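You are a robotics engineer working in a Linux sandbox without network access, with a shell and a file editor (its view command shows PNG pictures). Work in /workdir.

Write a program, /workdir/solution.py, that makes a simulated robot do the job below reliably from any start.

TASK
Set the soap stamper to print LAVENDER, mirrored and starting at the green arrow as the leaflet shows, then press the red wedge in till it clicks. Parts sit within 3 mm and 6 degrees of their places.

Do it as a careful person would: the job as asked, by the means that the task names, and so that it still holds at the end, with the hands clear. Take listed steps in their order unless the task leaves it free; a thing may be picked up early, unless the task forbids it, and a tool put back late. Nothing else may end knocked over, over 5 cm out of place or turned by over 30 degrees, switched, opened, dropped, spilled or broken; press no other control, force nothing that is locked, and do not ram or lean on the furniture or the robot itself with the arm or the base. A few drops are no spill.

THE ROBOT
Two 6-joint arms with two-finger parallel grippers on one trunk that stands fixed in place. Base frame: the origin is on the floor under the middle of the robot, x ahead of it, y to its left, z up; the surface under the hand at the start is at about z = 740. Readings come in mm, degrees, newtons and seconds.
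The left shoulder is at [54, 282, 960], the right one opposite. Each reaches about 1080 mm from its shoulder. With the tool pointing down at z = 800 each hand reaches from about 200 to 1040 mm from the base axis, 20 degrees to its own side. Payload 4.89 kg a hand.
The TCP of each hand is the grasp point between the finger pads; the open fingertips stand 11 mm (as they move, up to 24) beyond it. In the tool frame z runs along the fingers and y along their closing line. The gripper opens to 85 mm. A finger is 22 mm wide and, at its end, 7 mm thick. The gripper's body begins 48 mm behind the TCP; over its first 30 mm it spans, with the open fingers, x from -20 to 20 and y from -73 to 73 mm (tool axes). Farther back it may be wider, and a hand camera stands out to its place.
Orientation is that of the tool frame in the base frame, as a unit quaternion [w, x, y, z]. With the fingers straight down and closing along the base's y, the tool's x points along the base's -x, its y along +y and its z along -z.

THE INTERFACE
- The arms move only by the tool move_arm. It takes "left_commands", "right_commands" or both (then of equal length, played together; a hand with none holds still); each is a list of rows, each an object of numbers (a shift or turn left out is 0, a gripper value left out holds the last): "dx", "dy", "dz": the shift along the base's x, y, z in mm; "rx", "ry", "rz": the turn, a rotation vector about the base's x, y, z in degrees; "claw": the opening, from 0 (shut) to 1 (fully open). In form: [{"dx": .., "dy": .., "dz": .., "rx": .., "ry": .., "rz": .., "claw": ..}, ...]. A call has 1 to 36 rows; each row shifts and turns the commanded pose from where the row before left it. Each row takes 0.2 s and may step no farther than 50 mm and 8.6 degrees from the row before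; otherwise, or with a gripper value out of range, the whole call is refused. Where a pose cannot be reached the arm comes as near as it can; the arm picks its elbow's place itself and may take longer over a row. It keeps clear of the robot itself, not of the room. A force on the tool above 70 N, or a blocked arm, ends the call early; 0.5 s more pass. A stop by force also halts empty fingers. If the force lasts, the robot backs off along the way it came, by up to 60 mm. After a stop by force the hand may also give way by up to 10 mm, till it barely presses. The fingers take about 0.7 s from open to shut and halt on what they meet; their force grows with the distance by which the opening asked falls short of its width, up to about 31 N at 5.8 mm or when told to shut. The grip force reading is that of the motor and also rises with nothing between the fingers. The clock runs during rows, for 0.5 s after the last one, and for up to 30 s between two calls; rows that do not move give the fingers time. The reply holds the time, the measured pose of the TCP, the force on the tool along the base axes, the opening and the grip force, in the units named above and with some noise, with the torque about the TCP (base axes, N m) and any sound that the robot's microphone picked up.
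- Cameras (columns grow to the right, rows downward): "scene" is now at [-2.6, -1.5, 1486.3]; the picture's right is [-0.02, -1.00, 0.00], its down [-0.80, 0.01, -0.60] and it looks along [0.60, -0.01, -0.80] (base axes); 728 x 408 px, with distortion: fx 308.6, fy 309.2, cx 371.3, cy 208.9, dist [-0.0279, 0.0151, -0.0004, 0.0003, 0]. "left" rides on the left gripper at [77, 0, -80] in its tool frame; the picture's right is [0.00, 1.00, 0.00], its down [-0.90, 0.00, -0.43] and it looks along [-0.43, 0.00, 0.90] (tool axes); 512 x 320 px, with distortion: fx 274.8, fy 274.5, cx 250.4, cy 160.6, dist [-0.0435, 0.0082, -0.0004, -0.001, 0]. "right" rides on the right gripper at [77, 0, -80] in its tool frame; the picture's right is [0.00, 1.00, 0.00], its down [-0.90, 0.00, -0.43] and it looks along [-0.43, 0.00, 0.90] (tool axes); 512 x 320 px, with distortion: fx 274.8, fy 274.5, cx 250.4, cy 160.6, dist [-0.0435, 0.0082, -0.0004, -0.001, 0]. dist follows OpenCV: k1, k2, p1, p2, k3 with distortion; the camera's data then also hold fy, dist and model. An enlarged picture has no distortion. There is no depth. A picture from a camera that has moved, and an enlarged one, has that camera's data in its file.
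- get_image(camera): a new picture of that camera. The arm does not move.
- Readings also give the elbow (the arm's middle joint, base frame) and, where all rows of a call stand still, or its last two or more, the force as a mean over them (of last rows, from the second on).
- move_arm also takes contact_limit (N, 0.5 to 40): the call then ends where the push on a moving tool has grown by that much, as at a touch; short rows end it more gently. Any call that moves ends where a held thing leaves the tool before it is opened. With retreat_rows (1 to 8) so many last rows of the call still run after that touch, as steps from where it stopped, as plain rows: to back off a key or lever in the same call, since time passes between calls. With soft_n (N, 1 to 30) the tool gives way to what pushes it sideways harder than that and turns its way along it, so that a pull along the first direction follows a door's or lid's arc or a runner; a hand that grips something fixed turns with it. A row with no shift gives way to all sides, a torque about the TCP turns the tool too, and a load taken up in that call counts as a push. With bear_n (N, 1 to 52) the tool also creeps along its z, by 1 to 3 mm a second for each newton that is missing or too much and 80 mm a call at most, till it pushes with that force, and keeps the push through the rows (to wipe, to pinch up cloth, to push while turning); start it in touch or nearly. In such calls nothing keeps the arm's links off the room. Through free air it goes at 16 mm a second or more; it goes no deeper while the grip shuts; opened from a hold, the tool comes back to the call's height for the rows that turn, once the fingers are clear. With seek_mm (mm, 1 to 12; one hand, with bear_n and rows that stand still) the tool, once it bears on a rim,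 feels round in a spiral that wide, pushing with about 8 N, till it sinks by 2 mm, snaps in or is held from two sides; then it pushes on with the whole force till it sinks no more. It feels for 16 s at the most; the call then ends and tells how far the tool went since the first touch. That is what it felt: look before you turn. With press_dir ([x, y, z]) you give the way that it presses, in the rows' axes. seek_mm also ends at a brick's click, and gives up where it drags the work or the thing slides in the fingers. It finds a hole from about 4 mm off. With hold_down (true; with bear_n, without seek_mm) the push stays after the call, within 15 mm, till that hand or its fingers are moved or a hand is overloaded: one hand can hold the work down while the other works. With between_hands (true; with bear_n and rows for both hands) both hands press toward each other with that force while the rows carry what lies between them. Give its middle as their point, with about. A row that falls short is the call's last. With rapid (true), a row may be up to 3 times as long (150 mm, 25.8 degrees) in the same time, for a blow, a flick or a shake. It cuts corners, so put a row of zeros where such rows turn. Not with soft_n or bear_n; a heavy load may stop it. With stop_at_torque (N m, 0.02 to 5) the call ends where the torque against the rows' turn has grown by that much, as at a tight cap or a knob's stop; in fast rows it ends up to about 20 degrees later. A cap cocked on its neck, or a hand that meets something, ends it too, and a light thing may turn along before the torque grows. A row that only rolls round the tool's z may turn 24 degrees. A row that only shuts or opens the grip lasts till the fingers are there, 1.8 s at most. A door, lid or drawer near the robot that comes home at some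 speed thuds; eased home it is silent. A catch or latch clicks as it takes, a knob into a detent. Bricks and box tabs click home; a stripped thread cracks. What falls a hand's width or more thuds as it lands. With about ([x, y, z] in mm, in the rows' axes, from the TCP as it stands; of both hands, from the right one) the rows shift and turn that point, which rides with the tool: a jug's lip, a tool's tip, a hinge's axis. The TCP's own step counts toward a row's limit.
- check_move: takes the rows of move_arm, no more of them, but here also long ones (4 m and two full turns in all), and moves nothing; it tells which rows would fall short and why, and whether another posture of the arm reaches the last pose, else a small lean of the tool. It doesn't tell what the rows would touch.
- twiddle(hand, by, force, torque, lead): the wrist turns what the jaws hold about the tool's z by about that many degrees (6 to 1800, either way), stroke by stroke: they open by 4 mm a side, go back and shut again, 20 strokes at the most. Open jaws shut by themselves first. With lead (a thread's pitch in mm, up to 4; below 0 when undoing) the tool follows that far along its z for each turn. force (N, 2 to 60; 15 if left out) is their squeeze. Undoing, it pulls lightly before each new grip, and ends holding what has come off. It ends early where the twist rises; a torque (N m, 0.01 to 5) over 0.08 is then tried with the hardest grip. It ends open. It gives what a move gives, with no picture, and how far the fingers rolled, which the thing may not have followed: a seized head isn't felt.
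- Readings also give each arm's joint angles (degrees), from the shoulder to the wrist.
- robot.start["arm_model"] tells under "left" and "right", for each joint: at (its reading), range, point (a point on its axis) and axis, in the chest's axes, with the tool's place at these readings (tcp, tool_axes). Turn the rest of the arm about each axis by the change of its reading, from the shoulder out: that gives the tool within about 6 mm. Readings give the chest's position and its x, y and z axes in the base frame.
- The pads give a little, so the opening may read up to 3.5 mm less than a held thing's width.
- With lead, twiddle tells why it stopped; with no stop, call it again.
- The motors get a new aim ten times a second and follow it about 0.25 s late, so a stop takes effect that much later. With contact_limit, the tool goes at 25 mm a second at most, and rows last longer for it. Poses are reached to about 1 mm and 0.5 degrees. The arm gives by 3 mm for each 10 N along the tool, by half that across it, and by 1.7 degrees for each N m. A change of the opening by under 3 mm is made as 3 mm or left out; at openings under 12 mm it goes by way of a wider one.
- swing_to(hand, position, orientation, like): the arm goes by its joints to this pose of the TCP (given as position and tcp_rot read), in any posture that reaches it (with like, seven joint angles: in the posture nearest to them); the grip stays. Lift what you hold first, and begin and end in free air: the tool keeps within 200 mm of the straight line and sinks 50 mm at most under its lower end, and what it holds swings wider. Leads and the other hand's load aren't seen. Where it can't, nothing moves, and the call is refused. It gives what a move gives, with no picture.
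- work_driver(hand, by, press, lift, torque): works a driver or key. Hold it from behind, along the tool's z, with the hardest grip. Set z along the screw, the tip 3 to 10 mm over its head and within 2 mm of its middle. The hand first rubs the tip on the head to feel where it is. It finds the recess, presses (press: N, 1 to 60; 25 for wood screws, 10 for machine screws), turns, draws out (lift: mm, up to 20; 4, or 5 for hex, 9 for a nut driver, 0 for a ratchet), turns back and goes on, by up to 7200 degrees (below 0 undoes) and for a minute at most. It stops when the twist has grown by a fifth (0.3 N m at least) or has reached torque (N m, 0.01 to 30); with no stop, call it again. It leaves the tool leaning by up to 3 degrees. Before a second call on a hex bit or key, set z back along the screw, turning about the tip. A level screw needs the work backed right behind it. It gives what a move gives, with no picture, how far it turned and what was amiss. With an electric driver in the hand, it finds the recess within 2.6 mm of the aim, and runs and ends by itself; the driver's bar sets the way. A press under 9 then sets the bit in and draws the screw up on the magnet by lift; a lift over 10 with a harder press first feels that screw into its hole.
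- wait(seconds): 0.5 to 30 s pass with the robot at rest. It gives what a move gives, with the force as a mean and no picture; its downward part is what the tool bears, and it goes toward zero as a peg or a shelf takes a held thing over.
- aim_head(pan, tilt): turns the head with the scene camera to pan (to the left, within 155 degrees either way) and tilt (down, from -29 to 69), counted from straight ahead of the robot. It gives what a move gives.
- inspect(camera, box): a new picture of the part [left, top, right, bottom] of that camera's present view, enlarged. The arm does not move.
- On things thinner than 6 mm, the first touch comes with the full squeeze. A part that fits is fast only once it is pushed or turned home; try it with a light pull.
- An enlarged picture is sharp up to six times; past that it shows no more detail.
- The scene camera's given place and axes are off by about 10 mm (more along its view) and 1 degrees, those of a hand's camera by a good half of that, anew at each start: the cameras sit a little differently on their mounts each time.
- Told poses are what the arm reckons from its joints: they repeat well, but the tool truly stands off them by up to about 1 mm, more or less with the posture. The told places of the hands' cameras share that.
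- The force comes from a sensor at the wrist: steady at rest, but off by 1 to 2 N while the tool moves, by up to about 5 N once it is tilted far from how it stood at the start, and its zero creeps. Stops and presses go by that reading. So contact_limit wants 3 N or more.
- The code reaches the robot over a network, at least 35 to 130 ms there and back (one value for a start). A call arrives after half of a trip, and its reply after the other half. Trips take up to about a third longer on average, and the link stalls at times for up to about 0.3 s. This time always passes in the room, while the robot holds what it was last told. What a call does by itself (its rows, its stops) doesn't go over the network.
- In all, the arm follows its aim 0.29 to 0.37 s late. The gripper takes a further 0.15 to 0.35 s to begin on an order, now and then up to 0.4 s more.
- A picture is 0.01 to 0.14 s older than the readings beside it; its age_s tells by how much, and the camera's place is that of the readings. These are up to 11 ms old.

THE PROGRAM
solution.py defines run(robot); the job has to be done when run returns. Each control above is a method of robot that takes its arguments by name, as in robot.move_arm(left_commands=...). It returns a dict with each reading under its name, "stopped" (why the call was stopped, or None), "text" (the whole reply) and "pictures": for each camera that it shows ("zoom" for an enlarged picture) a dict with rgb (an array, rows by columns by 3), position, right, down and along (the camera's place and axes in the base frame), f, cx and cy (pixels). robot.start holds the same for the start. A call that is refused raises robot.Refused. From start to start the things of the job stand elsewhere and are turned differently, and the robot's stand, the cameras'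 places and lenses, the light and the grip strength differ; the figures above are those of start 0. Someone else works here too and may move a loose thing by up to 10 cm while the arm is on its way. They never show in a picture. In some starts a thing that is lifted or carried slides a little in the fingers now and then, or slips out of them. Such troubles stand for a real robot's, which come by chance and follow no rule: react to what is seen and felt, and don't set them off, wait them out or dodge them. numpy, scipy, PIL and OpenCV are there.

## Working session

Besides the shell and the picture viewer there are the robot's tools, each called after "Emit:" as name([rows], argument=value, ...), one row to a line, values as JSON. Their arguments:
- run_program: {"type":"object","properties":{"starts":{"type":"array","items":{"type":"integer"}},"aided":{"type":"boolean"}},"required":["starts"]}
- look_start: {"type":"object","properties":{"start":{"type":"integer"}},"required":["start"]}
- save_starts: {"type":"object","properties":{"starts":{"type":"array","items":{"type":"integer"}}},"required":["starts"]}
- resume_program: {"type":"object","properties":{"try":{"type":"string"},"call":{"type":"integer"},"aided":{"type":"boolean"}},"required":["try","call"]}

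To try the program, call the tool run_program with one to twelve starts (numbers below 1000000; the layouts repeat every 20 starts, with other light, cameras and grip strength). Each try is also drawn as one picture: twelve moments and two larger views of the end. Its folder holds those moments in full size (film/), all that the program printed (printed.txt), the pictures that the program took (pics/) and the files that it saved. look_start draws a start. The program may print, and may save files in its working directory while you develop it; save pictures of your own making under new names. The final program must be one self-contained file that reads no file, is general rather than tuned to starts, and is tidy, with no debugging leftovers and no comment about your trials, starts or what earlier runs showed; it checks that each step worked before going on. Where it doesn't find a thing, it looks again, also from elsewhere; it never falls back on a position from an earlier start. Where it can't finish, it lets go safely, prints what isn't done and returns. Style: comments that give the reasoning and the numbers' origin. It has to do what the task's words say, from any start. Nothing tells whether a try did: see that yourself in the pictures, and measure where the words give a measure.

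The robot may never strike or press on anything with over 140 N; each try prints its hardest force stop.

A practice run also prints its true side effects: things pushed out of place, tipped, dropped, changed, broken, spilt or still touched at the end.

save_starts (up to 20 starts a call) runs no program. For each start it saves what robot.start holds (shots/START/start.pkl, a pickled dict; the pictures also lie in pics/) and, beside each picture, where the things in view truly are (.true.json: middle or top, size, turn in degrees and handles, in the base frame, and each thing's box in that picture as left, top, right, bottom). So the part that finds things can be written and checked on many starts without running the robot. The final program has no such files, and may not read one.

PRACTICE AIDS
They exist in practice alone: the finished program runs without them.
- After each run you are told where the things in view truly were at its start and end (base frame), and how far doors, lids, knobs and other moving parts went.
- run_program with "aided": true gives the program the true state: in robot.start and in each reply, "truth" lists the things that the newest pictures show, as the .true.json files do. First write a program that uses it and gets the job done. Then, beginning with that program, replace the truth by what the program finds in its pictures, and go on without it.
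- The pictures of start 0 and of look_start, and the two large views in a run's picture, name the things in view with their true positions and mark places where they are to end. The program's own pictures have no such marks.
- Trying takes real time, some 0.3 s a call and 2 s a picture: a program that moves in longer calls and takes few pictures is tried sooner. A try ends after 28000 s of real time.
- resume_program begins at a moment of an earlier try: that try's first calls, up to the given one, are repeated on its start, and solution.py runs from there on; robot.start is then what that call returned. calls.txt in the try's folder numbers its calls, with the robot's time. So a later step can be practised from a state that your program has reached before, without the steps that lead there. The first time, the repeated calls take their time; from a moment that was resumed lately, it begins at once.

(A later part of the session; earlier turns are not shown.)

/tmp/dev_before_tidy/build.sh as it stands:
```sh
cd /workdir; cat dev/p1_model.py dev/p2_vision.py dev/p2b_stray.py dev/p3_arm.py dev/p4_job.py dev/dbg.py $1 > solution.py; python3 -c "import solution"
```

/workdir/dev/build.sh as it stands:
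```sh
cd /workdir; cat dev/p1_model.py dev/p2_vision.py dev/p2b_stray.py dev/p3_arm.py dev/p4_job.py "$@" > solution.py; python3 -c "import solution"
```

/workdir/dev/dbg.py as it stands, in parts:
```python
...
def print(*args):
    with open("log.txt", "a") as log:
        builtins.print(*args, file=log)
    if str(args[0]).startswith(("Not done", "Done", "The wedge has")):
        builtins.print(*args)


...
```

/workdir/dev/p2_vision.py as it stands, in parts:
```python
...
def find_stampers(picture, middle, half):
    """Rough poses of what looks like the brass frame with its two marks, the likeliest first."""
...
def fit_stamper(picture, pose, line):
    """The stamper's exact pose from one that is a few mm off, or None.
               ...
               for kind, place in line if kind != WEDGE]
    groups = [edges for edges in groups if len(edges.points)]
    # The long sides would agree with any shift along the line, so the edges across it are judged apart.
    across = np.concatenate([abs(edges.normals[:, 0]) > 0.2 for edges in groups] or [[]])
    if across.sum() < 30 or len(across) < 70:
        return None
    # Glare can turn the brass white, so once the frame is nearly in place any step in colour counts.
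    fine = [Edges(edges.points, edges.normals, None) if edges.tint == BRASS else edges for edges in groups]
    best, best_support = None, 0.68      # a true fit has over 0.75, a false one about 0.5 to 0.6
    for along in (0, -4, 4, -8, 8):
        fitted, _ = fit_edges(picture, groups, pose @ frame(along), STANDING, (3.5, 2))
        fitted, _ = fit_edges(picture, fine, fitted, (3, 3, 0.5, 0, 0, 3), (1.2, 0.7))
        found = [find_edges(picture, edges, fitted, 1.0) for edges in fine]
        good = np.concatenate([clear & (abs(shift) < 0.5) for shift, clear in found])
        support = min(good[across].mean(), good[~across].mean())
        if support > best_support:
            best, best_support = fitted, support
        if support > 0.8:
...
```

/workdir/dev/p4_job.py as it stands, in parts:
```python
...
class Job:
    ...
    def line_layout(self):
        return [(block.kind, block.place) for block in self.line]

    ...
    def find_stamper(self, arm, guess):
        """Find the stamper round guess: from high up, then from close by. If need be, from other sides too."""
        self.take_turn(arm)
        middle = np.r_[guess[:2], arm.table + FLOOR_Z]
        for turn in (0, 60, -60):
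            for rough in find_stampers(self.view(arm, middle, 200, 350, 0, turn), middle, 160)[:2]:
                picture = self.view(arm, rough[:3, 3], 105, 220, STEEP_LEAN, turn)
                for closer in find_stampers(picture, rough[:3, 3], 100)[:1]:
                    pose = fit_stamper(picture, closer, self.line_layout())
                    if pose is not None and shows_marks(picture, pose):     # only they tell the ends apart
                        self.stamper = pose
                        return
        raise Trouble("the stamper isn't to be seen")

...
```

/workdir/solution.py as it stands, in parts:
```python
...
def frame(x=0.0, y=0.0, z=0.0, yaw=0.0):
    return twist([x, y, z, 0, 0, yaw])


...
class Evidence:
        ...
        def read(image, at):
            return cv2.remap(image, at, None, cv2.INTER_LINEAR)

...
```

View /tmp/o.png

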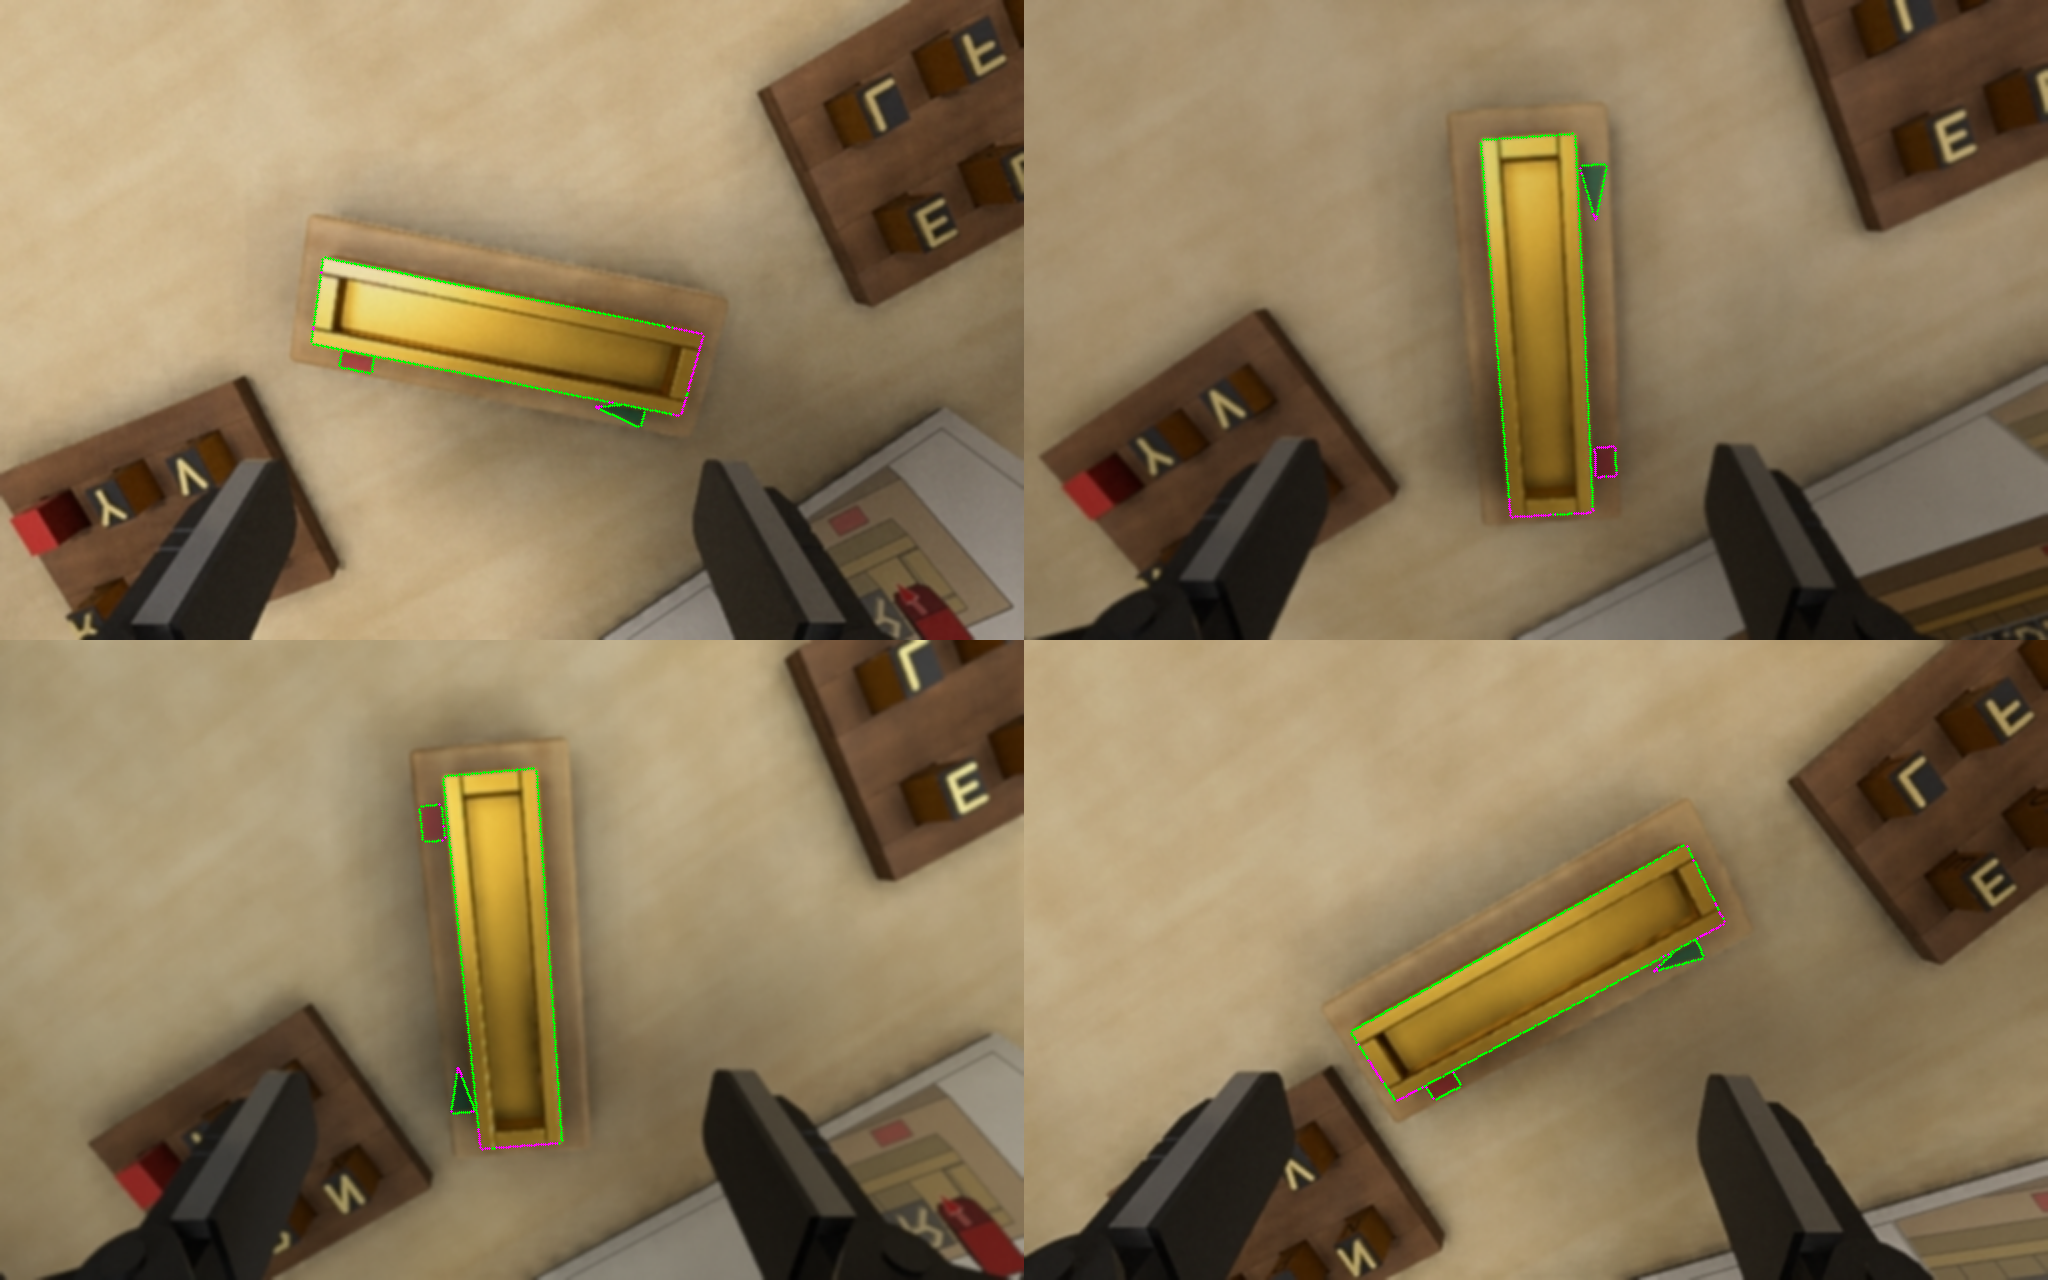

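```bash
cd /workdir && python3 - <<'EOF'
p='dev/p2_vision.py'; s=open(p).read()
a="    best, best_support = None, 0.68      # a true fit has over 0.75, a false one about 0.5 to 0.6\n"
b="    best, best_support = None, 0.6      # a true fit has more, even with one end in the shade; a false one about 0.5\n"
assert a in s; s=s.replace(a,b); open(p,'w').write(s)
p='dev/p4_job.py'; s=open(p).read()
a="""                for closer in find_stampers(picture, rough[:3, 3], 100)[:1]:
                    pose = fit_stamper(picture, closer, self.line_layout())
"""
b="""                for closer, way in itertools.product(find_stampers(picture, rough[:3, 3], 100)[:1], (0, 180)):
                    pose = fit_stamper(picture, closer @ frame(yaw=way), self.line_layout())
"""
assert a in s; s=s.replace(a,b); open(p,'w').write(s)
EOF
sh dev/build.sh && awk 'length>120' solution.py; python3 -m pyflakes solution.py 2>&1 | head; python3 - <<'EOF'
import re,ast
s=open('/workdir/solution.py').read(); t=ast.parse(s)
names=[n.name for n in ast.walk(t) if isinstance(n,(ast.FunctionDef,ast.ClassDef))]+[x.id for n in t.body if isinstance(n,ast.Assign) for tt in n.targets for x in ast.walk(tt) if isinstance(x,ast.Name)]
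print([n for n in names if len(re.findall(r'\b'+n+r'\b',s))<2])
EOF
```

```text
python3.13: No module named pyflakes
['run']
```

Emit:
run_program(starts=[2018,2027])

```text
start 2018: the program ran to its end; ended at 535 s after 279 calls; force stops 0; side effects: none; picture: runs/030_start2018/film.png
truly, at the start (base frame, mm): stamper block middle [583.0, 43.0, 763.0], turned -165.0 degrees; letter l block middle [595.0, 205.0, 761.0], turned -96.0 degrees; letter a block middle [655.0, 279.0, 761.0], turned -96.0 degrees; letter v block middle [585.0, -119.0, 761.0], turned -84.0 degrees; letter e block middle [603.0, 284.0, 761.0], turned -96.0 degrees; letter n block middle [637.0, -114.0, 761.0], turned -84.0 degrees; letter d block middle [651.0, 240.0, 761.0], turned -96.0 degrees; letter e block middle [647.0, 200.0, 761.0], turned -96.0 degrees; letter r block middle [645.0, -194.0, 761.0], turned -84.0 degrees; red wedge middle [593.0, -199.0, 759.0], turned -84.0 degrees; letter y block middle [589.0, -159.0, 761.0], turned -84.0 degrees; letter p block middle [641.0, -154.0, 761.0], turned -84.0 degrees; right type case middle [615.0, -157.0, 746.0], turned -84.0 degrees; letter f block middle [599.0, 245.0, 761.0], turned -96.0 degrees; left type case middle [625.0, 242.0, 746.0], turned -96.0 degrees; stamp leaflet middle [842.0, 90.0, 873.0], turned -88.0 degrees
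truly, at the end (base frame, mm): stamper block middle [583.0, 43.0, 763.0], turned -165.0 degrees; letter l block middle [525.0, 27.0, 789.0], turned -165.0 degrees; letter a block middle [539.0, 31.0, 789.0], turned -165.0 degrees; letter v block middle [554.0, 35.0, 789.0], turned -165.0 degrees; letter e block middle [568.0, 39.0, 789.0], turned -165.0 degrees; letter n block middle [583.0, 43.0, 789.0], turned -165.0 degrees; letter d block middle [597.0, 46.0, 789.0], turned -165.0 degrees; letter e block middle [612.0, 50.0, 789.0], turned -165.0 degrees; letter r block middle [626.0, 54.0, 789.0], turned -165.0 degrees; red wedge middle [641.0, 59.0, 788.0], turned -165.0 degrees; letter f block middle [599.0, 245.0, 761.0], turned -96.0 degrees; left type case middle [625.0, 242.0, 746.0], turned -96.0 degrees; letter y block middle [589.0, -159.0, 761.0], turned -84.0 degrees; right type case middle [615.0, -157.0, 746.0], turned -84.0 degrees; letter p block middle [641.0, -154.0, 761.0], turned -84.0 degrees
The left case holds L E A F E D
The right case holds Y P V R N wedge
L is set
A is set
V is set
E is set
N is set
D is set
E is set
R is set
wedge is set
Done: the line reads LAVENDER, and the wedge has clicked

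start 2027: the program ran to its end; ended at 1148 s after 484 calls; force stops 0; side effects: none; picture: runs/030_start2027/film.png
truly, at the start (base frame, mm): stamper block middle [565.0, -36.0, 763.0], turned -164.0 degrees; letter l block middle [529.0, 103.0, 761.0], turned -95.0 degrees; letter a block middle [588.0, 178.0, 761.0], turned -95.0 degrees; letter v block middle [536.0, -215.0, 761.0], turned -90.0 degrees; letter e block middle [537.0, 183.0, 761.0], turned -95.0 degrees; letter n block middle [588.0, -215.0, 761.0], turned -90.0 degrees; letter d block middle [585.0, 138.0, 761.0], turned -95.0 degrees; letter e block middle [581.0, 99.0, 761.0], turned -95.0 degrees; letter r block middle [588.0, -295.0, 761.0], turned -90.0 degrees; red wedge middle [536.0, -295.0, 759.0], turned -90.0 degrees; letter f block middle [533.0, 143.0, 761.0], turned -95.0 degrees; letter y block middle [536.0, -255.0, 761.0], turned -90.0 degrees; letter p block middle [588.0, -255.0, 761.0], turned -90.0 degrees; left type case middle [559.0, 141.0, 746.0], turned -95.0 degrees; right type case middle [562.0, -255.0, 746.0], turned -90.0 degrees; stamp leaflet middle [782.0, -62.0, 873.0], turned -88.0 degrees
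truly, at the end (base frame, mm): stamper block middle [564.0, -36.0, 763.0], turned -164.0 degrees; letter l block middle [507.0, -53.0, 789.0], turned -164.0 degrees; letter a block middle [521.0, -48.0, 789.0], turned -164.0 degrees; letter v block middle [535.0, -45.0, 789.0], turned -164.0 degrees; letter e block middle [550.0, -40.0, 789.0], turned -164.0 degrees; letter n block middle [564.0, -36.0, 789.0], turned -164.0 degrees; letter d block middle [579.0, -32.0, 789.0], turned -164.0 degrees; letter e block middle [593.0, -27.0, 789.0], turned -164.0 degrees; letter r block middle [608.0, -24.0, 789.0], turned -164.0 degrees; red wedge middle [623.0, -19.0, 788.0], turned -164.0 degrees; letter y block middle [536.0, -255.0, 761.0], turned -90.0 degrees; letter p block middle [588.0, -255.0, 761.0], turned -90.0 degrees; right type case middle [562.0, -255.0, 746.0], turned -90.0 degrees; letter f block middle [533.0, 143.0, 761.0], turned -95.0 degrees; left type case middle [559.0, 141.0, 746.0], turned -95.0 degrees
The left case holds L D F E A E
The right case holds N V Y P R wedge
L is set
A is set
V is set
E is set
N is set
D is set
Trouble: the block slipped out of the left hand
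Trouble: the block slipped out of the left hand
Trouble: the block slipped out of the left hand
Trouble: the fingers shut to 0.0 mm, which isn't the block's width
Trouble: the block slipped out of the left hand
E is set
R is set
wedge is set
Done: the line reads LAVENDER, and the wedge has clicked
```

```bash
cd /workdir && python3 dev/leaflet.py runs/030_*
```

```text
030_start2018 0.12; 030_start2027 0.03
```

View /workdir/runs/030_start2018/film.png

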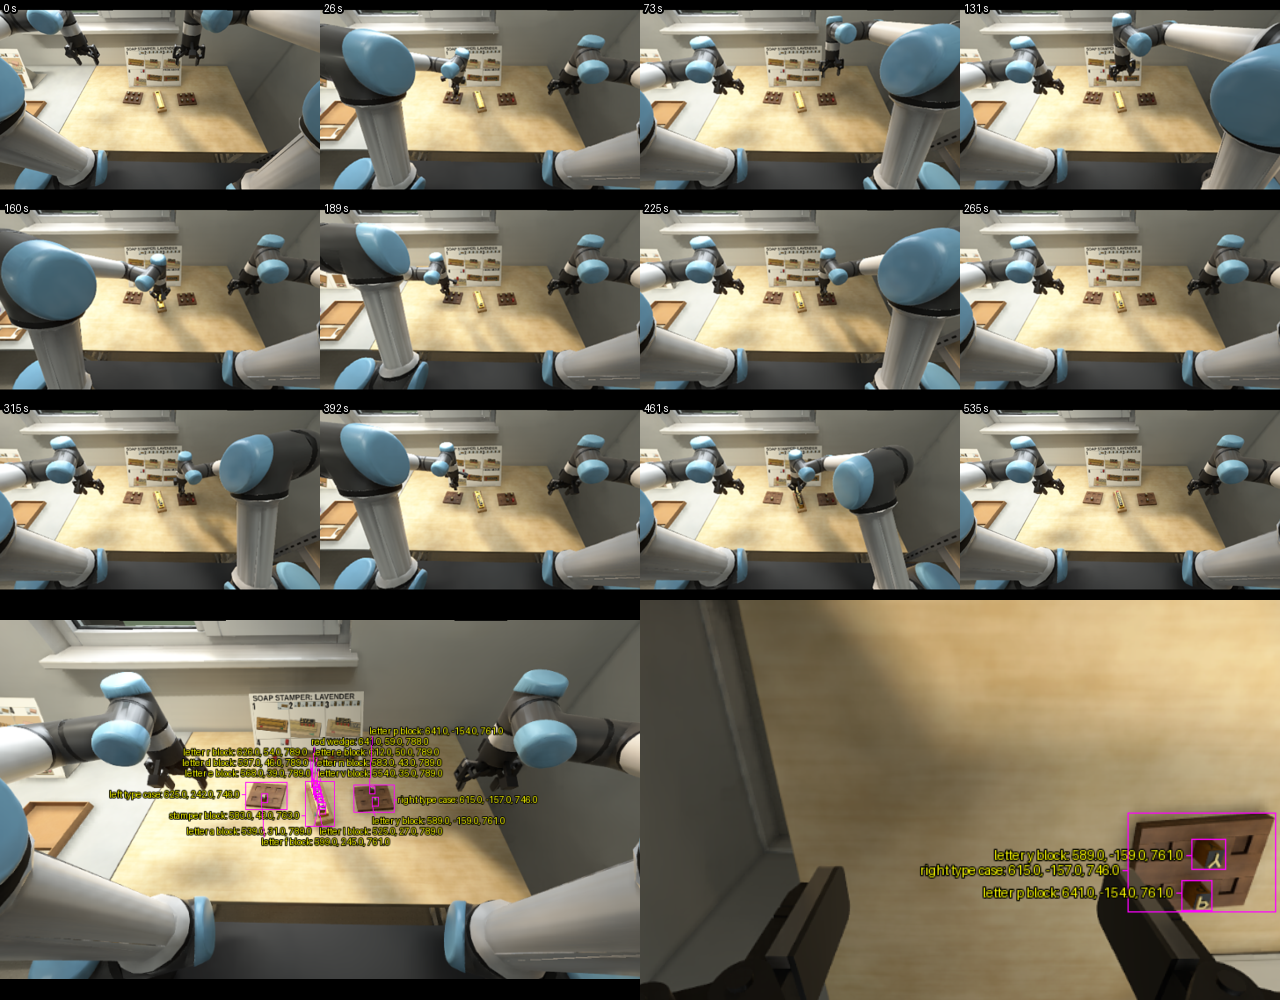

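Emit:
run_program(starts=[4000,4001,4002,4003,4004,4005,4006,4007,4008,4009,4010,4011])

```text
start 4000: the program ran to its end; ended at 1011 s after 425 calls; force stops 0; side effects: none; picture: runs/031_start4000/film.png
truly, at the start (base frame, mm): stamper block middle [525.0, -19.0, 763.0], turned 88.0 degrees; letter l block middle [539.0, 150.0, 761.0], turned -80.0 degrees; letter a block middle [576.0, 238.0, 761.0], turned -80.0 degrees; letter v block middle [546.0, -159.0, 761.0], turned -92.0 degrees; letter e block middle [525.0, 229.0, 761.0], turned -80.0 degrees; letter n block middle [598.0, -161.0, 761.0], turned -92.0 degrees; letter d block middle [583.0, 199.0, 761.0], turned -80.0 degrees; letter e block middle [590.0, 159.0, 761.0], turned -80.0 degrees; letter r block middle [595.0, -241.0, 761.0], turned -92.0 degrees; red wedge middle [543.0, -239.0, 759.0], turned -92.0 degrees; letter y block middle [545.0, -199.0, 761.0], turned -92.0 degrees; letter p block middle [597.0, -201.0, 761.0], turned -92.0 degrees; right type case middle [571.0, -200.0, 746.0], turned -92.0 degrees; stamp leaflet middle [809.0, -19.0, 873.0], turned -103.0 degrees; letter f block middle [532.0, 189.0, 761.0], turned -80.0 degrees; left type case middle [558.0, 194.0, 746.0], turned -80.0 degrees
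truly, at the end (base frame, mm): stamper block middle [525.0, -19.0, 763.0], turned 88.0 degrees; letter l block middle [527.0, 41.0, 789.0], turned 88.0 degrees; letter a block middle [526.0, 26.0, 789.0], turned 88.0 degrees; letter v block middle [526.0, 11.0, 789.0], turned 88.0 degrees; letter e block middle [525.0, -4.0, 789.0], turned 88.0 degrees; letter n block middle [524.0, -19.0, 789.0], turned 88.0 degrees; letter d block middle [525.0, -34.0, 789.0], turned 88.0 degrees; letter e block middle [524.0, -49.0, 789.0], turned 88.0 degrees; letter r block middle [524.0, -64.0, 789.0], turned 88.0 degrees; red wedge middle [523.0, -79.0, 788.0], turned 88.0 degrees; letter y block middle [545.0, -199.0, 761.0], turned -92.0 degrees; letter f block middle [532.0, 189.0, 761.0], turned -80.0 degrees; letter p block middle [597.0, -201.0, 761.0], turned -92.0 degrees; right type case middle [571.0, -200.0, 746.0], turned -92.0 degrees; left type case middle [558.0, 194.0, 746.0], turned -80.0 degrees
The left case holds L D F A E E
The right case holds V Y R P N wedge
L is set
A is set
V is set
Trouble: the block slipped out of the left hand
E is set
N is set
D is set
E is set
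Trouble: the block slipped out of the right hand
R is set
wedge is set
Done: the line reads LAVENDER, and the wedge has clicked

start 4001: the program ran to its end; ended at 496 s after 280 calls; force stops 0; side effects: none; picture: runs/031_start4001/film.png
truly, at the start (base frame, mm): stamper block middle [532.0, -43.0, 763.0], turned -29.0 degrees; letter l block middle [522.0, 152.0, 761.0], turned -94.0 degrees; letter a block middle [580.0, 228.0, 761.0], turned -94.0 degrees; letter v block middle [528.0, -162.0, 761.0], turned -92.0 degrees; letter e block middle [528.0, 232.0, 761.0], turned -94.0 degrees; letter n block middle [580.0, -164.0, 761.0], turned -92.0 degrees; letter d block middle [577.0, 188.0, 761.0], turned -94.0 degrees; letter e block middle [574.0, 148.0, 761.0], turned -94.0 degrees; letter r block middle [577.0, -243.0, 761.0], turned -92.0 degrees; red wedge middle [525.0, -242.0, 759.0], turned -92.0 degrees; stamp leaflet middle [787.0, -79.0, 873.0], turned -92.0 degrees; letter p block middle [578.0, -203.0, 761.0], turned -92.0 degrees; letter y block middle [527.0, -202.0, 761.0], turned -92.0 degrees; right type case middle [553.0, -203.0, 746.0], turned -92.0 degrees; letter f block middle [525.0, 192.0, 761.0], turned -94.0 degrees; left type case middle [551.0, 190.0, 746.0], turned -94.0 degrees
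truly, at the end (base frame, mm): stamper block middle [532.0, -43.0, 763.0], turned -29.0 degrees; letter l block middle [585.0, -73.0, 789.0], turned -29.0 degrees; letter a block middle [572.0, -65.0, 789.0], turned -29.0 degrees; letter v block middle [559.0, -58.0, 789.0], turned -29.0 degrees; letter e block middle [546.0, -51.0, 789.0], turned -29.0 degrees; letter n block middle [533.0, -43.0, 789.0], turned -29.0 degrees; letter d block middle [520.0, -36.0, 789.0], turned -29.0 degrees; letter e block middle [507.0, -29.0, 789.0], turned -29.0 degrees; letter r block middle [493.0, -21.0, 789.0], turned -29.0 degrees; red wedge middle [480.0, -14.0, 788.0], turned -29.0 degrees; letter y block middle [527.0, -202.0, 761.0], turned -92.0 degrees; letter f block middle [525.0, 192.0, 761.0], turned -94.0 degrees; letter p block middle [579.0, -203.0, 761.0], turned -92.0 degrees; right type case middle [553.0, -203.0, 746.0], turned -92.0 degrees; left type case middle [551.0, 190.0, 746.0], turned -94.0 degrees
The left case holds L F D E A E
The right case holds V R P N wedge Y
L is set
A is set
V is set
E is set
N is set
D is set
E is set
R is set
wedge is set
Done: the line reads LAVENDER, and the wedge has clicked

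start 4002: the program ran to its end; ended at 550 s after 279 calls; force stops 0; side effects: none; picture: runs/031_start4002/film.png
truly, at the start (base frame, mm): stamper block middle [561.0, 3.0, 763.0], turned 95.0 degrees; letter l block middle [536.0, 155.0, 761.0], turned -90.0 degrees; letter a block middle [588.0, 235.0, 761.0], turned -90.0 degrees; letter v block middle [548.0, -166.0, 761.0], turned -88.0 degrees; letter e block middle [536.0, 235.0, 761.0], turned -90.0 degrees; letter n block middle [600.0, -164.0, 761.0], turned -88.0 degrees; letter d block middle [588.0, 195.0, 761.0], turned -90.0 degrees; letter e block middle [588.0, 155.0, 761.0], turned -90.0 degrees; letter r block middle [604.0, -244.0, 761.0], turned -88.0 degrees; red wedge middle [552.0, -246.0, 759.0], turned -88.0 degrees; letter f block middle [536.0, 195.0, 761.0], turned -90.0 degrees; left type case middle [562.0, 195.0, 746.0], turned -90.0 degrees; letter y block middle [550.0, -206.0, 761.0], turned -88.0 degrees; letter p block middle [602.0, -204.0, 761.0], turned -88.0 degrees; right type case middle [576.0, -205.0, 746.0], turned -88.0 degrees; stamp leaflet middle [812.0, 39.0, 873.0], turned -85.0 degrees
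truly, at the end (base frame, mm): stamper block middle [561.0, 3.0, 763.0], turned 95.0 degrees; letter l block middle [557.0, 63.0, 789.0], turned 95.0 degrees; letter a block middle [558.0, 48.0, 789.0], turned 95.0 degrees; letter v block middle [559.0, 33.0, 789.0], turned 95.0 degrees; letter e block middle [561.0, 18.0, 789.0], turned 95.0 degrees; letter n block middle [562.0, 3.0, 789.0], turned 95.0 degrees; letter d block middle [562.0, -11.0, 789.0], turned 95.0 degrees; letter e block middle [564.0, -26.0, 789.0], turned 95.0 degrees; letter r block middle [566.0, -41.0, 789.0], turned 95.0 degrees; red wedge middle [566.0, -57.0, 788.0], turned 95.0 degrees; letter y block middle [550.0, -206.0, 761.0], turned -88.0 degrees; letter f block middle [536.0, 195.0, 761.0], turned -90.0 degrees; right type case middle [576.0, -205.0, 746.0], turned -88.0 degrees; letter p block middle [602.0, -204.0, 761.0], turned -88.0 degrees; left type case middle [562.0, 195.0, 746.0], turned -90.0 degrees
The left case holds E E D L F A
The right case holds Y N P V R wedge
L is set
A is set
V is set
E is set
N is set
D is set
E is set
R is set
wedge is set
Done: the line reads LAVENDER, and the wedge has clicked

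start 4003: the program ran to its end; ended at 545 s after 278 calls; force stops 0; side effects: none; picture: runs/031_start4003/film.png
truly, at the start (base frame, mm): stamper block middle [570.0, -30.0, 763.0], turned 122.0 degrees; letter l block middle [533.0, 148.0, 761.0], turned -83.0 degrees; letter a block middle [574.0, 234.0, 761.0], turned -83.0 degrees; letter v block middle [529.0, -171.0, 761.0], turned -85.0 degrees; letter e block middle [523.0, 227.0, 761.0], turned -83.0 degrees; letter n block middle [580.0, -166.0, 761.0], turned -85.0 degrees; letter d block middle [579.0, 194.0, 761.0], turned -83.0 degrees; letter e block middle [584.0, 154.0, 761.0], turned -83.0 degrees; letter r block middle [587.0, -246.0, 761.0], turned -85.0 degrees; red wedge middle [536.0, -250.0, 759.0], turned -85.0 degrees; letter y block middle [532.0, -211.0, 761.0], turned -85.0 degrees; letter p block middle [584.0, -206.0, 761.0], turned -85.0 degrees; right type case middle [558.0, -208.0, 746.0], turned -85.0 degrees; letter f block middle [528.0, 188.0, 761.0], turned -83.0 degrees; left type case middle [553.0, 191.0, 746.0], turned -83.0 degrees; stamp leaflet middle [790.0, -65.0, 873.0], turned -95.0 degrees
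truly, at the end (base frame, mm): stamper block middle [570.0, -30.0, 763.0], turned 122.0 degrees; letter l block middle [538.0, 21.0, 789.0], turned 122.0 degrees; letter a block middle [546.0, 9.0, 789.0], turned 122.0 degrees; letter v block middle [554.0, -4.0, 789.0], turned 122.0 degrees; letter e block middle [586.0, -55.0, 789.0], turned 122.0 degrees; letter n block middle [570.0, -30.0, 789.0], turned 122.0 degrees; letter d block middle [578.0, -42.0, 789.0], turned 122.0 degrees; letter e block middle [562.0, -17.0, 789.0], turned 122.0 degrees; letter r block middle [594.0, -68.0, 789.0], turned 122.0 degrees; red wedge middle [602.0, -81.0, 788.0], turned 122.0 degrees; letter y block middle [532.0, -211.0, 761.0], turned -85.0 degrees; letter f block middle [528.0, 188.0, 761.0], turned -83.0 degrees; letter p block middle [584.0, -206.0, 761.0], turned -85.0 degrees; right type case middle [558.0, -208.0, 746.0], turned -85.0 degrees; left type case middle [553.0, 191.0, 746.0], turned -83.0 degrees
The left case holds D E L E F A
The right case holds Y N P R V wedge
L is set
A is set
V is set
E is set
N is set
D is set
E is set
R is set
wedge is set
Done: the line reads LAVENDER, and the wedge has clicked

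start 4004: the program ran to its end; ended at 820 s after 380 calls; force stops 0; side effects: none; picture: runs/031_start4004/film.png
truly, at the start (base frame, mm): stamper block middle [595.0, -106.0, 763.0], turned -85.0 degrees; letter l block middle [588.0, 51.0, 761.0], turned -77.0 degrees; letter a block middle [621.0, 141.0, 761.0], turned -77.0 degrees; letter v block middle [599.0, -256.0, 761.0], turned -92.0 degrees; letter e block middle [570.0, 129.0, 761.0], turned -77.0 degrees; letter n block middle [650.0, -258.0, 761.0], turned -92.0 degrees; letter d block middle [630.0, 102.0, 761.0], turned -77.0 degrees; letter e block middle [639.0, 63.0, 761.0], turned -77.0 degrees; letter r block middle [648.0, -338.0, 761.0], turned -92.0 degrees; red wedge middle [596.0, -336.0, 759.0], turned -92.0 degrees; letter f block middle [579.0, 90.0, 761.0], turned -77.0 degrees; left type case middle [604.0, 96.0, 746.0], turned -77.0 degrees; letter y block middle [597.0, -296.0, 761.0], turned -92.0 degrees; letter p block middle [649.0, -298.0, 761.0], turned -92.0 degrees; right type case middle [623.0, -297.0, 746.0], turned -92.0 degrees; stamp leaflet middle [838.0, -82.0, 873.0], turned -87.0 degrees
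truly, at the end (base frame, mm): stamper block middle [595.0, -106.0, 763.0], turned -85.0 degrees; letter l block middle [600.0, -166.0, 789.0], turned -85.0 degrees; letter a block middle [598.0, -151.0, 789.0], turned -85.0 degrees; letter v block middle [598.0, -136.0, 789.0], turned -85.0 degrees; letter e block middle [596.0, -121.0, 789.0], turned -85.0 degrees; letter n block middle [595.0, -106.0, 789.0], turned -85.0 degrees; letter d block middle [593.0, -91.0, 789.0], turned -85.0 degrees; letter e block middle [592.0, -76.0, 789.0], turned -85.0 degrees; letter r block middle [591.0, -61.0, 789.0], turned -85.0 degrees; red wedge middle [590.0, -46.0, 788.0], turned -85.0 degrees; letter y block middle [597.0, -296.0, 761.0], turned -92.0 degrees; right type case middle [623.0, -297.0, 746.0], turned -92.0 degrees; letter p block middle [649.0, -298.0, 761.0], turned -92.0 degrees; letter f block middle [579.0, 90.0, 761.0], turned -77.0 degrees; left type case middle [604.0, 96.0, 746.0], turned -77.0 degrees
The left case holds L D A F E E
The right case holds P Y V N R wedge
L is set
A is set
V is set
Trouble: the block slipped out of the left hand
Trouble: the block slipped out of the right hand
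E is set
N is set
D is set
E is set
R is set
wedge is set
Done: the line reads LAVENDER, and the wedge has clicked

start 4005: the program ran to its end; ended at 537 s after 276 calls; force stops 0; side effects: none; picture: runs/031_start4005/film.png
truly, at the start (base frame, mm): stamper block middle [657.0, 15.0, 763.0], turned 48.0 degrees; letter l block middle [625.0, 211.0, 761.0], turned -92.0 degrees; letter a block middle [680.0, 289.0, 761.0], turned -92.0 degrees; letter v block middle [626.0, -120.0, 761.0], turned -89.0 degrees; letter e block middle [628.0, 291.0, 761.0], turned -92.0 degrees; letter n block middle [678.0, -119.0, 761.0], turned -89.0 degrees; letter d block middle [679.0, 249.0, 761.0], turned -92.0 degrees; letter e block middle [677.0, 209.0, 761.0], turned -92.0 degrees; letter r block middle [680.0, -199.0, 761.0], turned -89.0 degrees; red wedge middle [628.0, -200.0, 759.0], turned -89.0 degrees; letter f block middle [627.0, 251.0, 761.0], turned -92.0 degrees; left type case middle [653.0, 250.0, 746.0], turned -92.0 degrees; letter y block middle [627.0, -160.0, 761.0], turned -89.0 degrees; letter p block middle [679.0, -159.0, 761.0], turned -89.0 degrees; right type case middle [653.0, -159.0, 746.0], turned -89.0 degrees
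truly, at the end (base frame, mm): stamper block middle [657.0, 15.0, 763.0], turned 48.0 degrees; letter l block middle [698.0, 60.0, 789.0], turned 48.0 degrees; letter a block middle [688.0, 49.0, 789.0], turned 48.0 degrees; letter v block middle [677.0, 38.0, 789.0], turned 48.0 degrees; letter e block middle [667.0, 27.0, 789.0], turned 48.0 degrees; letter n block middle [658.0, 15.0, 789.0], turned 48.0 degrees; letter d block middle [648.0, 4.0, 789.0], turned 48.0 degrees; letter e block middle [638.0, -7.0, 789.0], turned 48.0 degrees; letter r block middle [628.0, -18.0, 789.0], turned 48.0 degrees; red wedge middle [617.0, -30.0, 788.0], turned 48.0 degrees; letter f block middle [627.0, 251.0, 761.0], turned -92.0 degrees; left type case middle [653.0, 250.0, 746.0], turned -92.0 degrees; letter y block middle [627.0, -160.0, 761.0], turned -89.0 degrees; right type case middle [653.0, -159.0, 746.0], turned -89.0 degrees; letter p block middle [679.0, -159.0, 761.0], turned -89.0 degrees
The left case holds L D F A E E
The right case holds Y R P V N wedge
L is set
A is set
V is set
E is set
N is set
D is set
E is set
R is set
wedge is set
Done: the line reads LAVENDER, and the wedge has clicked

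start 4006: the program ran to its end; ended at 528 s after 277 calls; force stops 0; side effects: none; picture: runs/031_start4006/film.png
truly, at the start (base frame, mm): stamper block middle [558.0, -14.0, 763.0], turned 50.0 degrees; letter l block middle [549.0, 158.0, 761.0], turned -88.0 degrees; letter a block middle [598.0, 240.0, 761.0], turned -88.0 degrees; letter v block middle [547.0, -167.0, 761.0], turned -97.0 degrees; letter e block middle [546.0, 238.0, 761.0], turned -88.0 degrees; letter n block middle [598.0, -173.0, 761.0], turned -97.0 degrees; letter d block middle [599.0, 200.0, 761.0], turned -88.0 degrees; letter e block middle [601.0, 160.0, 761.0], turned -88.0 degrees; letter r block middle [589.0, -252.0, 761.0], turned -97.0 degrees; red wedge middle [537.0, -246.0, 759.0], turned -97.0 degrees; letter y block middle [542.0, -207.0, 761.0], turned -97.0 degrees; letter p block middle [593.0, -213.0, 761.0], turned -97.0 degrees; right type case middle [568.0, -210.0, 746.0], turned -97.0 degrees; letter f block middle [547.0, 198.0, 761.0], turned -88.0 degrees; stamp leaflet middle [827.0, -38.0, 873.0], turned -80.0 degrees; left type case middle [573.0, 199.0, 746.0], turned -88.0 degrees
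truly, at the end (base frame, mm): stamper block middle [558.0, -14.0, 763.0], turned 50.0 degrees; letter l block middle [596.0, 33.0, 789.0], turned 50.0 degrees; letter a block middle [587.0, 21.0, 789.0], turned 50.0 degrees; letter v block middle [577.0, 10.0, 789.0], turned 50.0 degrees; letter e block middle [538.0, -36.0, 789.0], turned 50.0 degrees; letter n block middle [558.0, -14.0, 789.0], turned 50.0 degrees; letter d block middle [549.0, -25.0, 789.0], turned 50.0 degrees; letter e block middle [567.0, -2.0, 789.0], turned 50.0 degrees; letter r block middle [529.0, -48.0, 789.0], turned 50.0 degrees; red wedge middle [519.0, -60.0, 788.0], turned 50.0 degrees; letter y block middle [542.0, -207.0, 761.0], turned -97.0 degrees; letter f block middle [547.0, 198.0, 761.0], turned -88.0 degrees; letter p block middle [593.0, -213.0, 761.0], turned -97.0 degrees; right type case middle [568.0, -210.0, 746.0], turned -97.0 degrees; left type case middle [573.0, 199.0, 746.0], turned -88.0 degrees
The left case holds F L E E A D
The right case holds N V R P Y wedge
L is set
A is set
V is set
E is set
N is set
D is set
E is set
R is set
wedge is set
Done: the line reads LAVENDER, and the wedge has clicked

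start 4007: the program ran to its end; ended at 488 s after 278 calls; force stops 0; side effects: none; picture: runs/031_start4007/film.png
truly, at the start (base frame, mm): stamper block middle [565.0, -36.0, 763.0], turned -164.0 degrees; letter l block middle [529.0, 103.0, 761.0], turned -95.0 degrees; letter a block middle [588.0, 178.0, 761.0], turned -95.0 degrees; letter v block middle [536.0, -215.0, 761.0], turned -90.0 degrees; letter e block middle [537.0, 183.0, 761.0], turned -95.0 degrees; letter n block middle [588.0, -215.0, 761.0], turned -90.0 degrees; letter d block middle [585.0, 138.0, 761.0], turned -95.0 degrees; letter e block middle [581.0, 99.0, 761.0], turned -95.0 degrees; letter r block middle [588.0, -295.0, 761.0], turned -90.0 degrees; red wedge middle [536.0, -295.0, 759.0], turned -90.0 degrees; letter p block middle [588.0, -255.0, 761.0], turned -90.0 degrees; letter y block middle [536.0, -255.0, 761.0], turned -90.0 degrees; right type case middle [562.0, -255.0, 746.0], turned -90.0 degrees; stamp leaflet middle [782.0, -62.0, 873.0], turned -88.0 degrees; letter f block middle [533.0, 143.0, 761.0], turned -95.0 degrees; left type case middle [559.0, 141.0, 746.0], turned -95.0 degrees
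truly, at the end (base frame, mm): stamper block middle [564.0, -36.0, 763.0], turned -164.0 degrees; letter l block middle [506.0, -53.0, 789.0], turned -164.0 degrees; letter a block middle [521.0, -48.0, 789.0], turned -164.0 degrees; letter v block middle [535.0, -44.0, 789.0], turned -164.0 degrees; letter e block middle [549.0, -40.0, 789.0], turned -164.0 degrees; letter n block middle [564.0, -36.0, 789.0], turned -164.0 degrees; letter d block middle [578.0, -32.0, 789.0], turned -164.0 degrees; letter e block middle [593.0, -28.0, 789.0], turned -164.0 degrees; letter r block middle [607.0, -23.0, 789.0], turned -163.0 degrees; red wedge middle [622.0, -19.0, 788.0], turned -163.0 degrees; letter y block middle [536.0, -255.0, 761.0], turned -90.0 degrees; letter p block middle [588.0, -255.0, 761.0], turned -90.0 degrees; right type case middle [562.0, -255.0, 746.0], turned -90.0 degrees; letter f block middle [533.0, 143.0, 761.0], turned -95.0 degrees; left type case middle [559.0, 141.0, 746.0], turned -95.0 degrees
The left case holds L A E F E D
The right case holds Y V N P R wedge
L is set
A is set
V is set
E is set
N is set
D is set
E is set
R is set
wedge is set
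Done: the line reads LAVENDER, and the wedge has clicked

start 4008: the program ran to its end; ended at 523 s after 282 calls; force stops 0; side effects: none; picture: runs/031_start4008/film.png
truly, at the start (base frame, mm): stamper block middle [578.0, -28.0, 763.0], turned 155.0 degrees; letter l block middle [534.0, 153.0, 761.0], turned -93.0 degrees; letter a block middle [590.0, 230.0, 761.0], turned -93.0 degrees; letter v block middle [542.0, -162.0, 761.0], turned -86.0 degrees; letter e block middle [538.0, 233.0, 761.0], turned -93.0 degrees; letter n block middle [594.0, -158.0, 761.0], turned -86.0 degrees; letter d block middle [588.0, 190.0, 761.0], turned -93.0 degrees; letter e block middle [586.0, 150.0, 761.0], turned -93.0 degrees; letter r block middle [600.0, -237.0, 761.0], turned -86.0 degrees; red wedge middle [548.0, -241.0, 759.0], turned -86.0 degrees; letter p block middle [597.0, -198.0, 761.0], turned -86.0 degrees; letter y block middle [545.0, -201.0, 761.0], turned -86.0 degrees; right type case middle [571.0, -199.0, 746.0], turned -86.0 degrees; letter f block middle [536.0, 193.0, 761.0], turned -93.0 degrees; left type case middle [562.0, 191.0, 746.0], turned -93.0 degrees; stamp leaflet middle [811.0, 74.0, 873.0], turned -88.0 degrees
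truly, at the end (base frame, mm): stamper block middle [578.0, -28.0, 763.0], turned 155.0 degrees; letter l block middle [523.0, -2.0, 789.0], turned 155.0 degrees; letter a block middle [537.0, -9.0, 789.0], turned 155.0 degrees; letter v block middle [550.0, -15.0, 789.0], turned 155.0 degrees; letter e block middle [605.0, -40.0, 789.0], turned 155.0 degrees; letter n block middle [578.0, -27.0, 789.0], turned 155.0 degrees; letter d block middle [591.0, -34.0, 789.0], turned 155.0 degrees; letter e block middle [564.0, -21.0, 789.0], turned 155.0 degrees; letter r block middle [618.0, -47.0, 789.0], turned 155.0 degrees; red wedge middle [633.0, -53.0, 788.0], turned 155.0 degrees; letter y block middle [545.0, -201.0, 761.0], turned -86.0 degrees; letter f block middle [536.0, 193.0, 761.0], turned -93.0 degrees; right type case middle [571.0, -199.0, 746.0], turned -86.0 degrees; letter p block middle [597.0, -198.0, 761.0], turned -86.0 degrees; left type case middle [562.0, 191.0, 746.0], turned -93.0 degrees
The left case holds L F A D E E
The right case holds V N P Y R wedge
L is set
A is set
V is set
E is set
N is set
D is set
E is set
R is set
wedge is set
Done: the line reads LAVENDER, and the wedge has clicked

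start 4009: the program ran to its end; ended at 514 s after 277 calls; force stops 0; side effects: none; picture: runs/031_start4009/film.png
truly, at the start (base frame, mm): stamper block middle [615.0, -101.0, 763.0], turned -6.0 degrees; letter l block middle [573.0, 53.0, 761.0], turned -88.0 degrees; letter a block middle [623.0, 135.0, 761.0], turned -88.0 degrees; letter v block middle [584.0, -266.0, 761.0], turned -80.0 degrees; letter e block middle [571.0, 133.0, 761.0], turned -88.0 degrees; letter n block middle [635.0, -257.0, 761.0], turned -80.0 degrees; letter d block middle [624.0, 95.0, 761.0], turned -88.0 degrees; letter e block middle [625.0, 55.0, 761.0], turned -88.0 degrees; letter r block middle [649.0, -336.0, 761.0], turned -80.0 degrees; red wedge middle [598.0, -345.0, 759.0], turned -80.0 degrees; letter p block middle [642.0, -297.0, 761.0], turned -80.0 degrees; letter y block middle [591.0, -306.0, 761.0], turned -80.0 degrees; right type case middle [616.0, -301.0, 746.0], turned -80.0 degrees; letter f block middle [572.0, 93.0, 761.0], turned -88.0 degrees; left type case middle [598.0, 94.0, 746.0], turned -88.0 degrees; stamp leaflet middle [839.0, -8.0, 873.0], turned -89.0 degrees
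truly, at the end (base frame, mm): stamper block middle [615.0, -101.0, 763.0], turned -6.0 degrees; letter l block middle [675.0, -107.0, 789.0], turned -6.0 degrees; letter a block middle [660.0, -106.0, 789.0], turned -6.0 degrees; letter v block middle [645.0, -104.0, 789.0], turned -6.0 degrees; letter e block middle [585.0, -98.0, 789.0], turned -6.0 degrees; letter n block middle [615.0, -101.0, 789.0], turned -6.0 degrees; letter d block middle [600.0, -100.0, 789.0], turned -6.0 degrees; letter e block middle [630.0, -103.0, 789.0], turned -6.0 degrees; letter r block middle [570.0, -97.0, 789.0], turned -6.0 degrees; red wedge middle [554.0, -95.0, 788.0], turned -6.0 degrees; letter y block middle [591.0, -306.0, 761.0], turned -80.0 degrees; right type case middle [616.0, -301.0, 746.0], turned -80.0 degrees; letter p block middle [642.0, -297.0, 761.0], turned -80.0 degrees; letter f block middle [572.0, 93.0, 761.0], turned -88.0 degrees; left type case middle [598.0, 94.0, 746.0], turned -88.0 degrees
The left case holds F D E L E A
The right case holds V N Y P R wedge
L is set
A is set
V is set
E is set
N is set
D is set
E is set
R is set
wedge is set
Done: the line reads LAVENDER, and the wedge has clicked

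start 4010: the program ran to its end; ended at 502 s after 279 calls; force stops 0; side effects: none; picture: runs/031_start4010/film.png
truly, at the start (base frame, mm): stamper block middle [553.0, -1.0, 763.0], turned 179.0 degrees; letter l block middle [539.0, 162.0, 761.0], turned -91.0 degrees; letter a block middle [593.0, 241.0, 761.0], turned -91.0 degrees; letter v block middle [536.0, -165.0, 761.0], turned -90.0 degrees; letter e block middle [541.0, 242.0, 761.0], turned -91.0 degrees; letter n block middle [588.0, -165.0, 761.0], turned -90.0 degrees; letter d block middle [592.0, 201.0, 761.0], turned -91.0 degrees; letter e block middle [591.0, 161.0, 761.0], turned -91.0 degrees; letter r block middle [588.0, -245.0, 761.0], turned -90.0 degrees; red wedge middle [536.0, -245.0, 759.0], turned -90.0 degrees; letter p block middle [588.0, -205.0, 761.0], turned -90.0 degrees; letter y block middle [536.0, -205.0, 761.0], turned -90.0 degrees; right type case middle [562.0, -205.0, 746.0], turned -90.0 degrees; stamp leaflet middle [807.0, 15.0, 873.0], turned -83.0 degrees; letter f block middle [540.0, 202.0, 761.0], turned -91.0 degrees; left type case middle [566.0, 201.0, 746.0], turned -91.0 degrees
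truly, at the end (base frame, mm): stamper block middle [553.0, -1.0, 763.0], turned 179.0 degrees; letter l block middle [493.0, 0.0, 789.0], turned 179.0 degrees; letter a block middle [508.0, 0.0, 789.0], turned 179.0 degrees; letter v block middle [523.0, 0.0, 789.0], turned 179.0 degrees; letter e block middle [583.0, -1.0, 789.0], turned 179.0 degrees; letter n block middle [553.0, -1.0, 789.0], turned 179.0 degrees; letter d block middle [568.0, -1.0, 789.0], turned 179.0 degrees; letter e block middle [538.0, -1.0, 789.0], turned 179.0 degrees; letter r block middle [598.0, -2.0, 789.0], turned 178.0 degrees; red wedge middle [614.0, -2.0, 788.0], turned 178.0 degrees; letter y block middle [536.0, -205.0, 761.0], turned -90.0 degrees; letter f block middle [540.0, 202.0, 761.0], turned -91.0 degrees; letter p block middle [588.0, -205.0, 761.0], turned -90.0 degrees; right type case middle [562.0, -205.0, 746.0], turned -90.0 degrees; left type case middle [566.0, 201.0, 746.0], turned -91.0 degrees
The left case holds L E F E D A
The right case holds P Y N V R wedge
L is set
A is set
V is set
E is set
N is set
D is set
E is set
R is set
wedge is set
Done: the line reads LAVENDER, and the wedge has clicked

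start 4011: the program ran to its end; ended at 531 s after 277 calls; force stops 0; side effects: none; picture: runs/031_start4011/film.png
truly, at the start (base frame, mm): stamper block middle [586.0, -24.0, 763.0], turned 31.0 degrees; letter l block middle [592.0, 158.0, 761.0], turned -92.0 degrees; letter a block middle [646.0, 236.0, 761.0], turned -92.0 degrees; letter v block middle [578.0, -167.0, 761.0], turned -88.0 degrees; letter e block middle [594.0, 238.0, 761.0], turned -92.0 degrees; letter n block middle [630.0, -165.0, 761.0], turned -88.0 degrees; letter d block middle [645.0, 196.0, 761.0], turned -92.0 degrees; letter e block middle [644.0, 156.0, 761.0], turned -92.0 degrees; letter r block middle [633.0, -245.0, 761.0], turned -88.0 degrees; red wedge middle [581.0, -247.0, 759.0], turned -88.0 degrees; letter y block middle [580.0, -207.0, 761.0], turned -88.0 degrees; letter p block middle [632.0, -205.0, 761.0], turned -88.0 degrees; right type case middle [606.0, -206.0, 746.0], turned -88.0 degrees; letter f block middle [593.0, 198.0, 761.0], turned -92.0 degrees; left type case middle [619.0, 197.0, 746.0], turned -92.0 degrees; stamp leaflet middle [845.0, -88.0, 873.0], turned -88.0 degrees
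truly, at the end (base frame, mm): stamper block middle [586.0, -24.0, 763.0], turned 31.0 degrees; letter l block middle [637.0, 8.0, 789.0], turned 31.0 degrees; letter a block middle [625.0, -1.0, 789.0], turned 31.0 degrees; letter v block middle [612.0, -8.0, 789.0], turned 31.0 degrees; letter e block middle [560.0, -39.0, 789.0], turned 31.0 degrees; letter n block middle [586.0, -23.0, 789.0], turned 31.0 degrees; letter d block middle [573.0, -32.0, 789.0], turned 31.0 degrees; letter e block middle [599.0, -16.0, 789.0], turned 31.0 degrees; letter r block middle [548.0, -47.0, 789.0], turned 31.0 degrees; red wedge middle [534.0, -55.0, 788.0], turned 32.0 degrees; letter y block middle [580.0, -207.0, 761.0], turned -88.0 degrees; letter f block middle [593.0, 198.0, 761.0], turned -92.0 degrees; right type case middle [606.0, -206.0, 746.0], turned -88.0 degrees; letter p block middle [632.0, -205.0, 761.0], turned -88.0 degrees; left type case middle [619.0, 197.0, 746.0], turned -92.0 degrees
The left case holds F L D A E E
The right case holds P V R Y N wedge
L is set
A is set
V is set
E is set
N is set
D is set
E is set
R is set
wedge is set
Done: the line reads LAVENDER, and the wedge has clicked
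```

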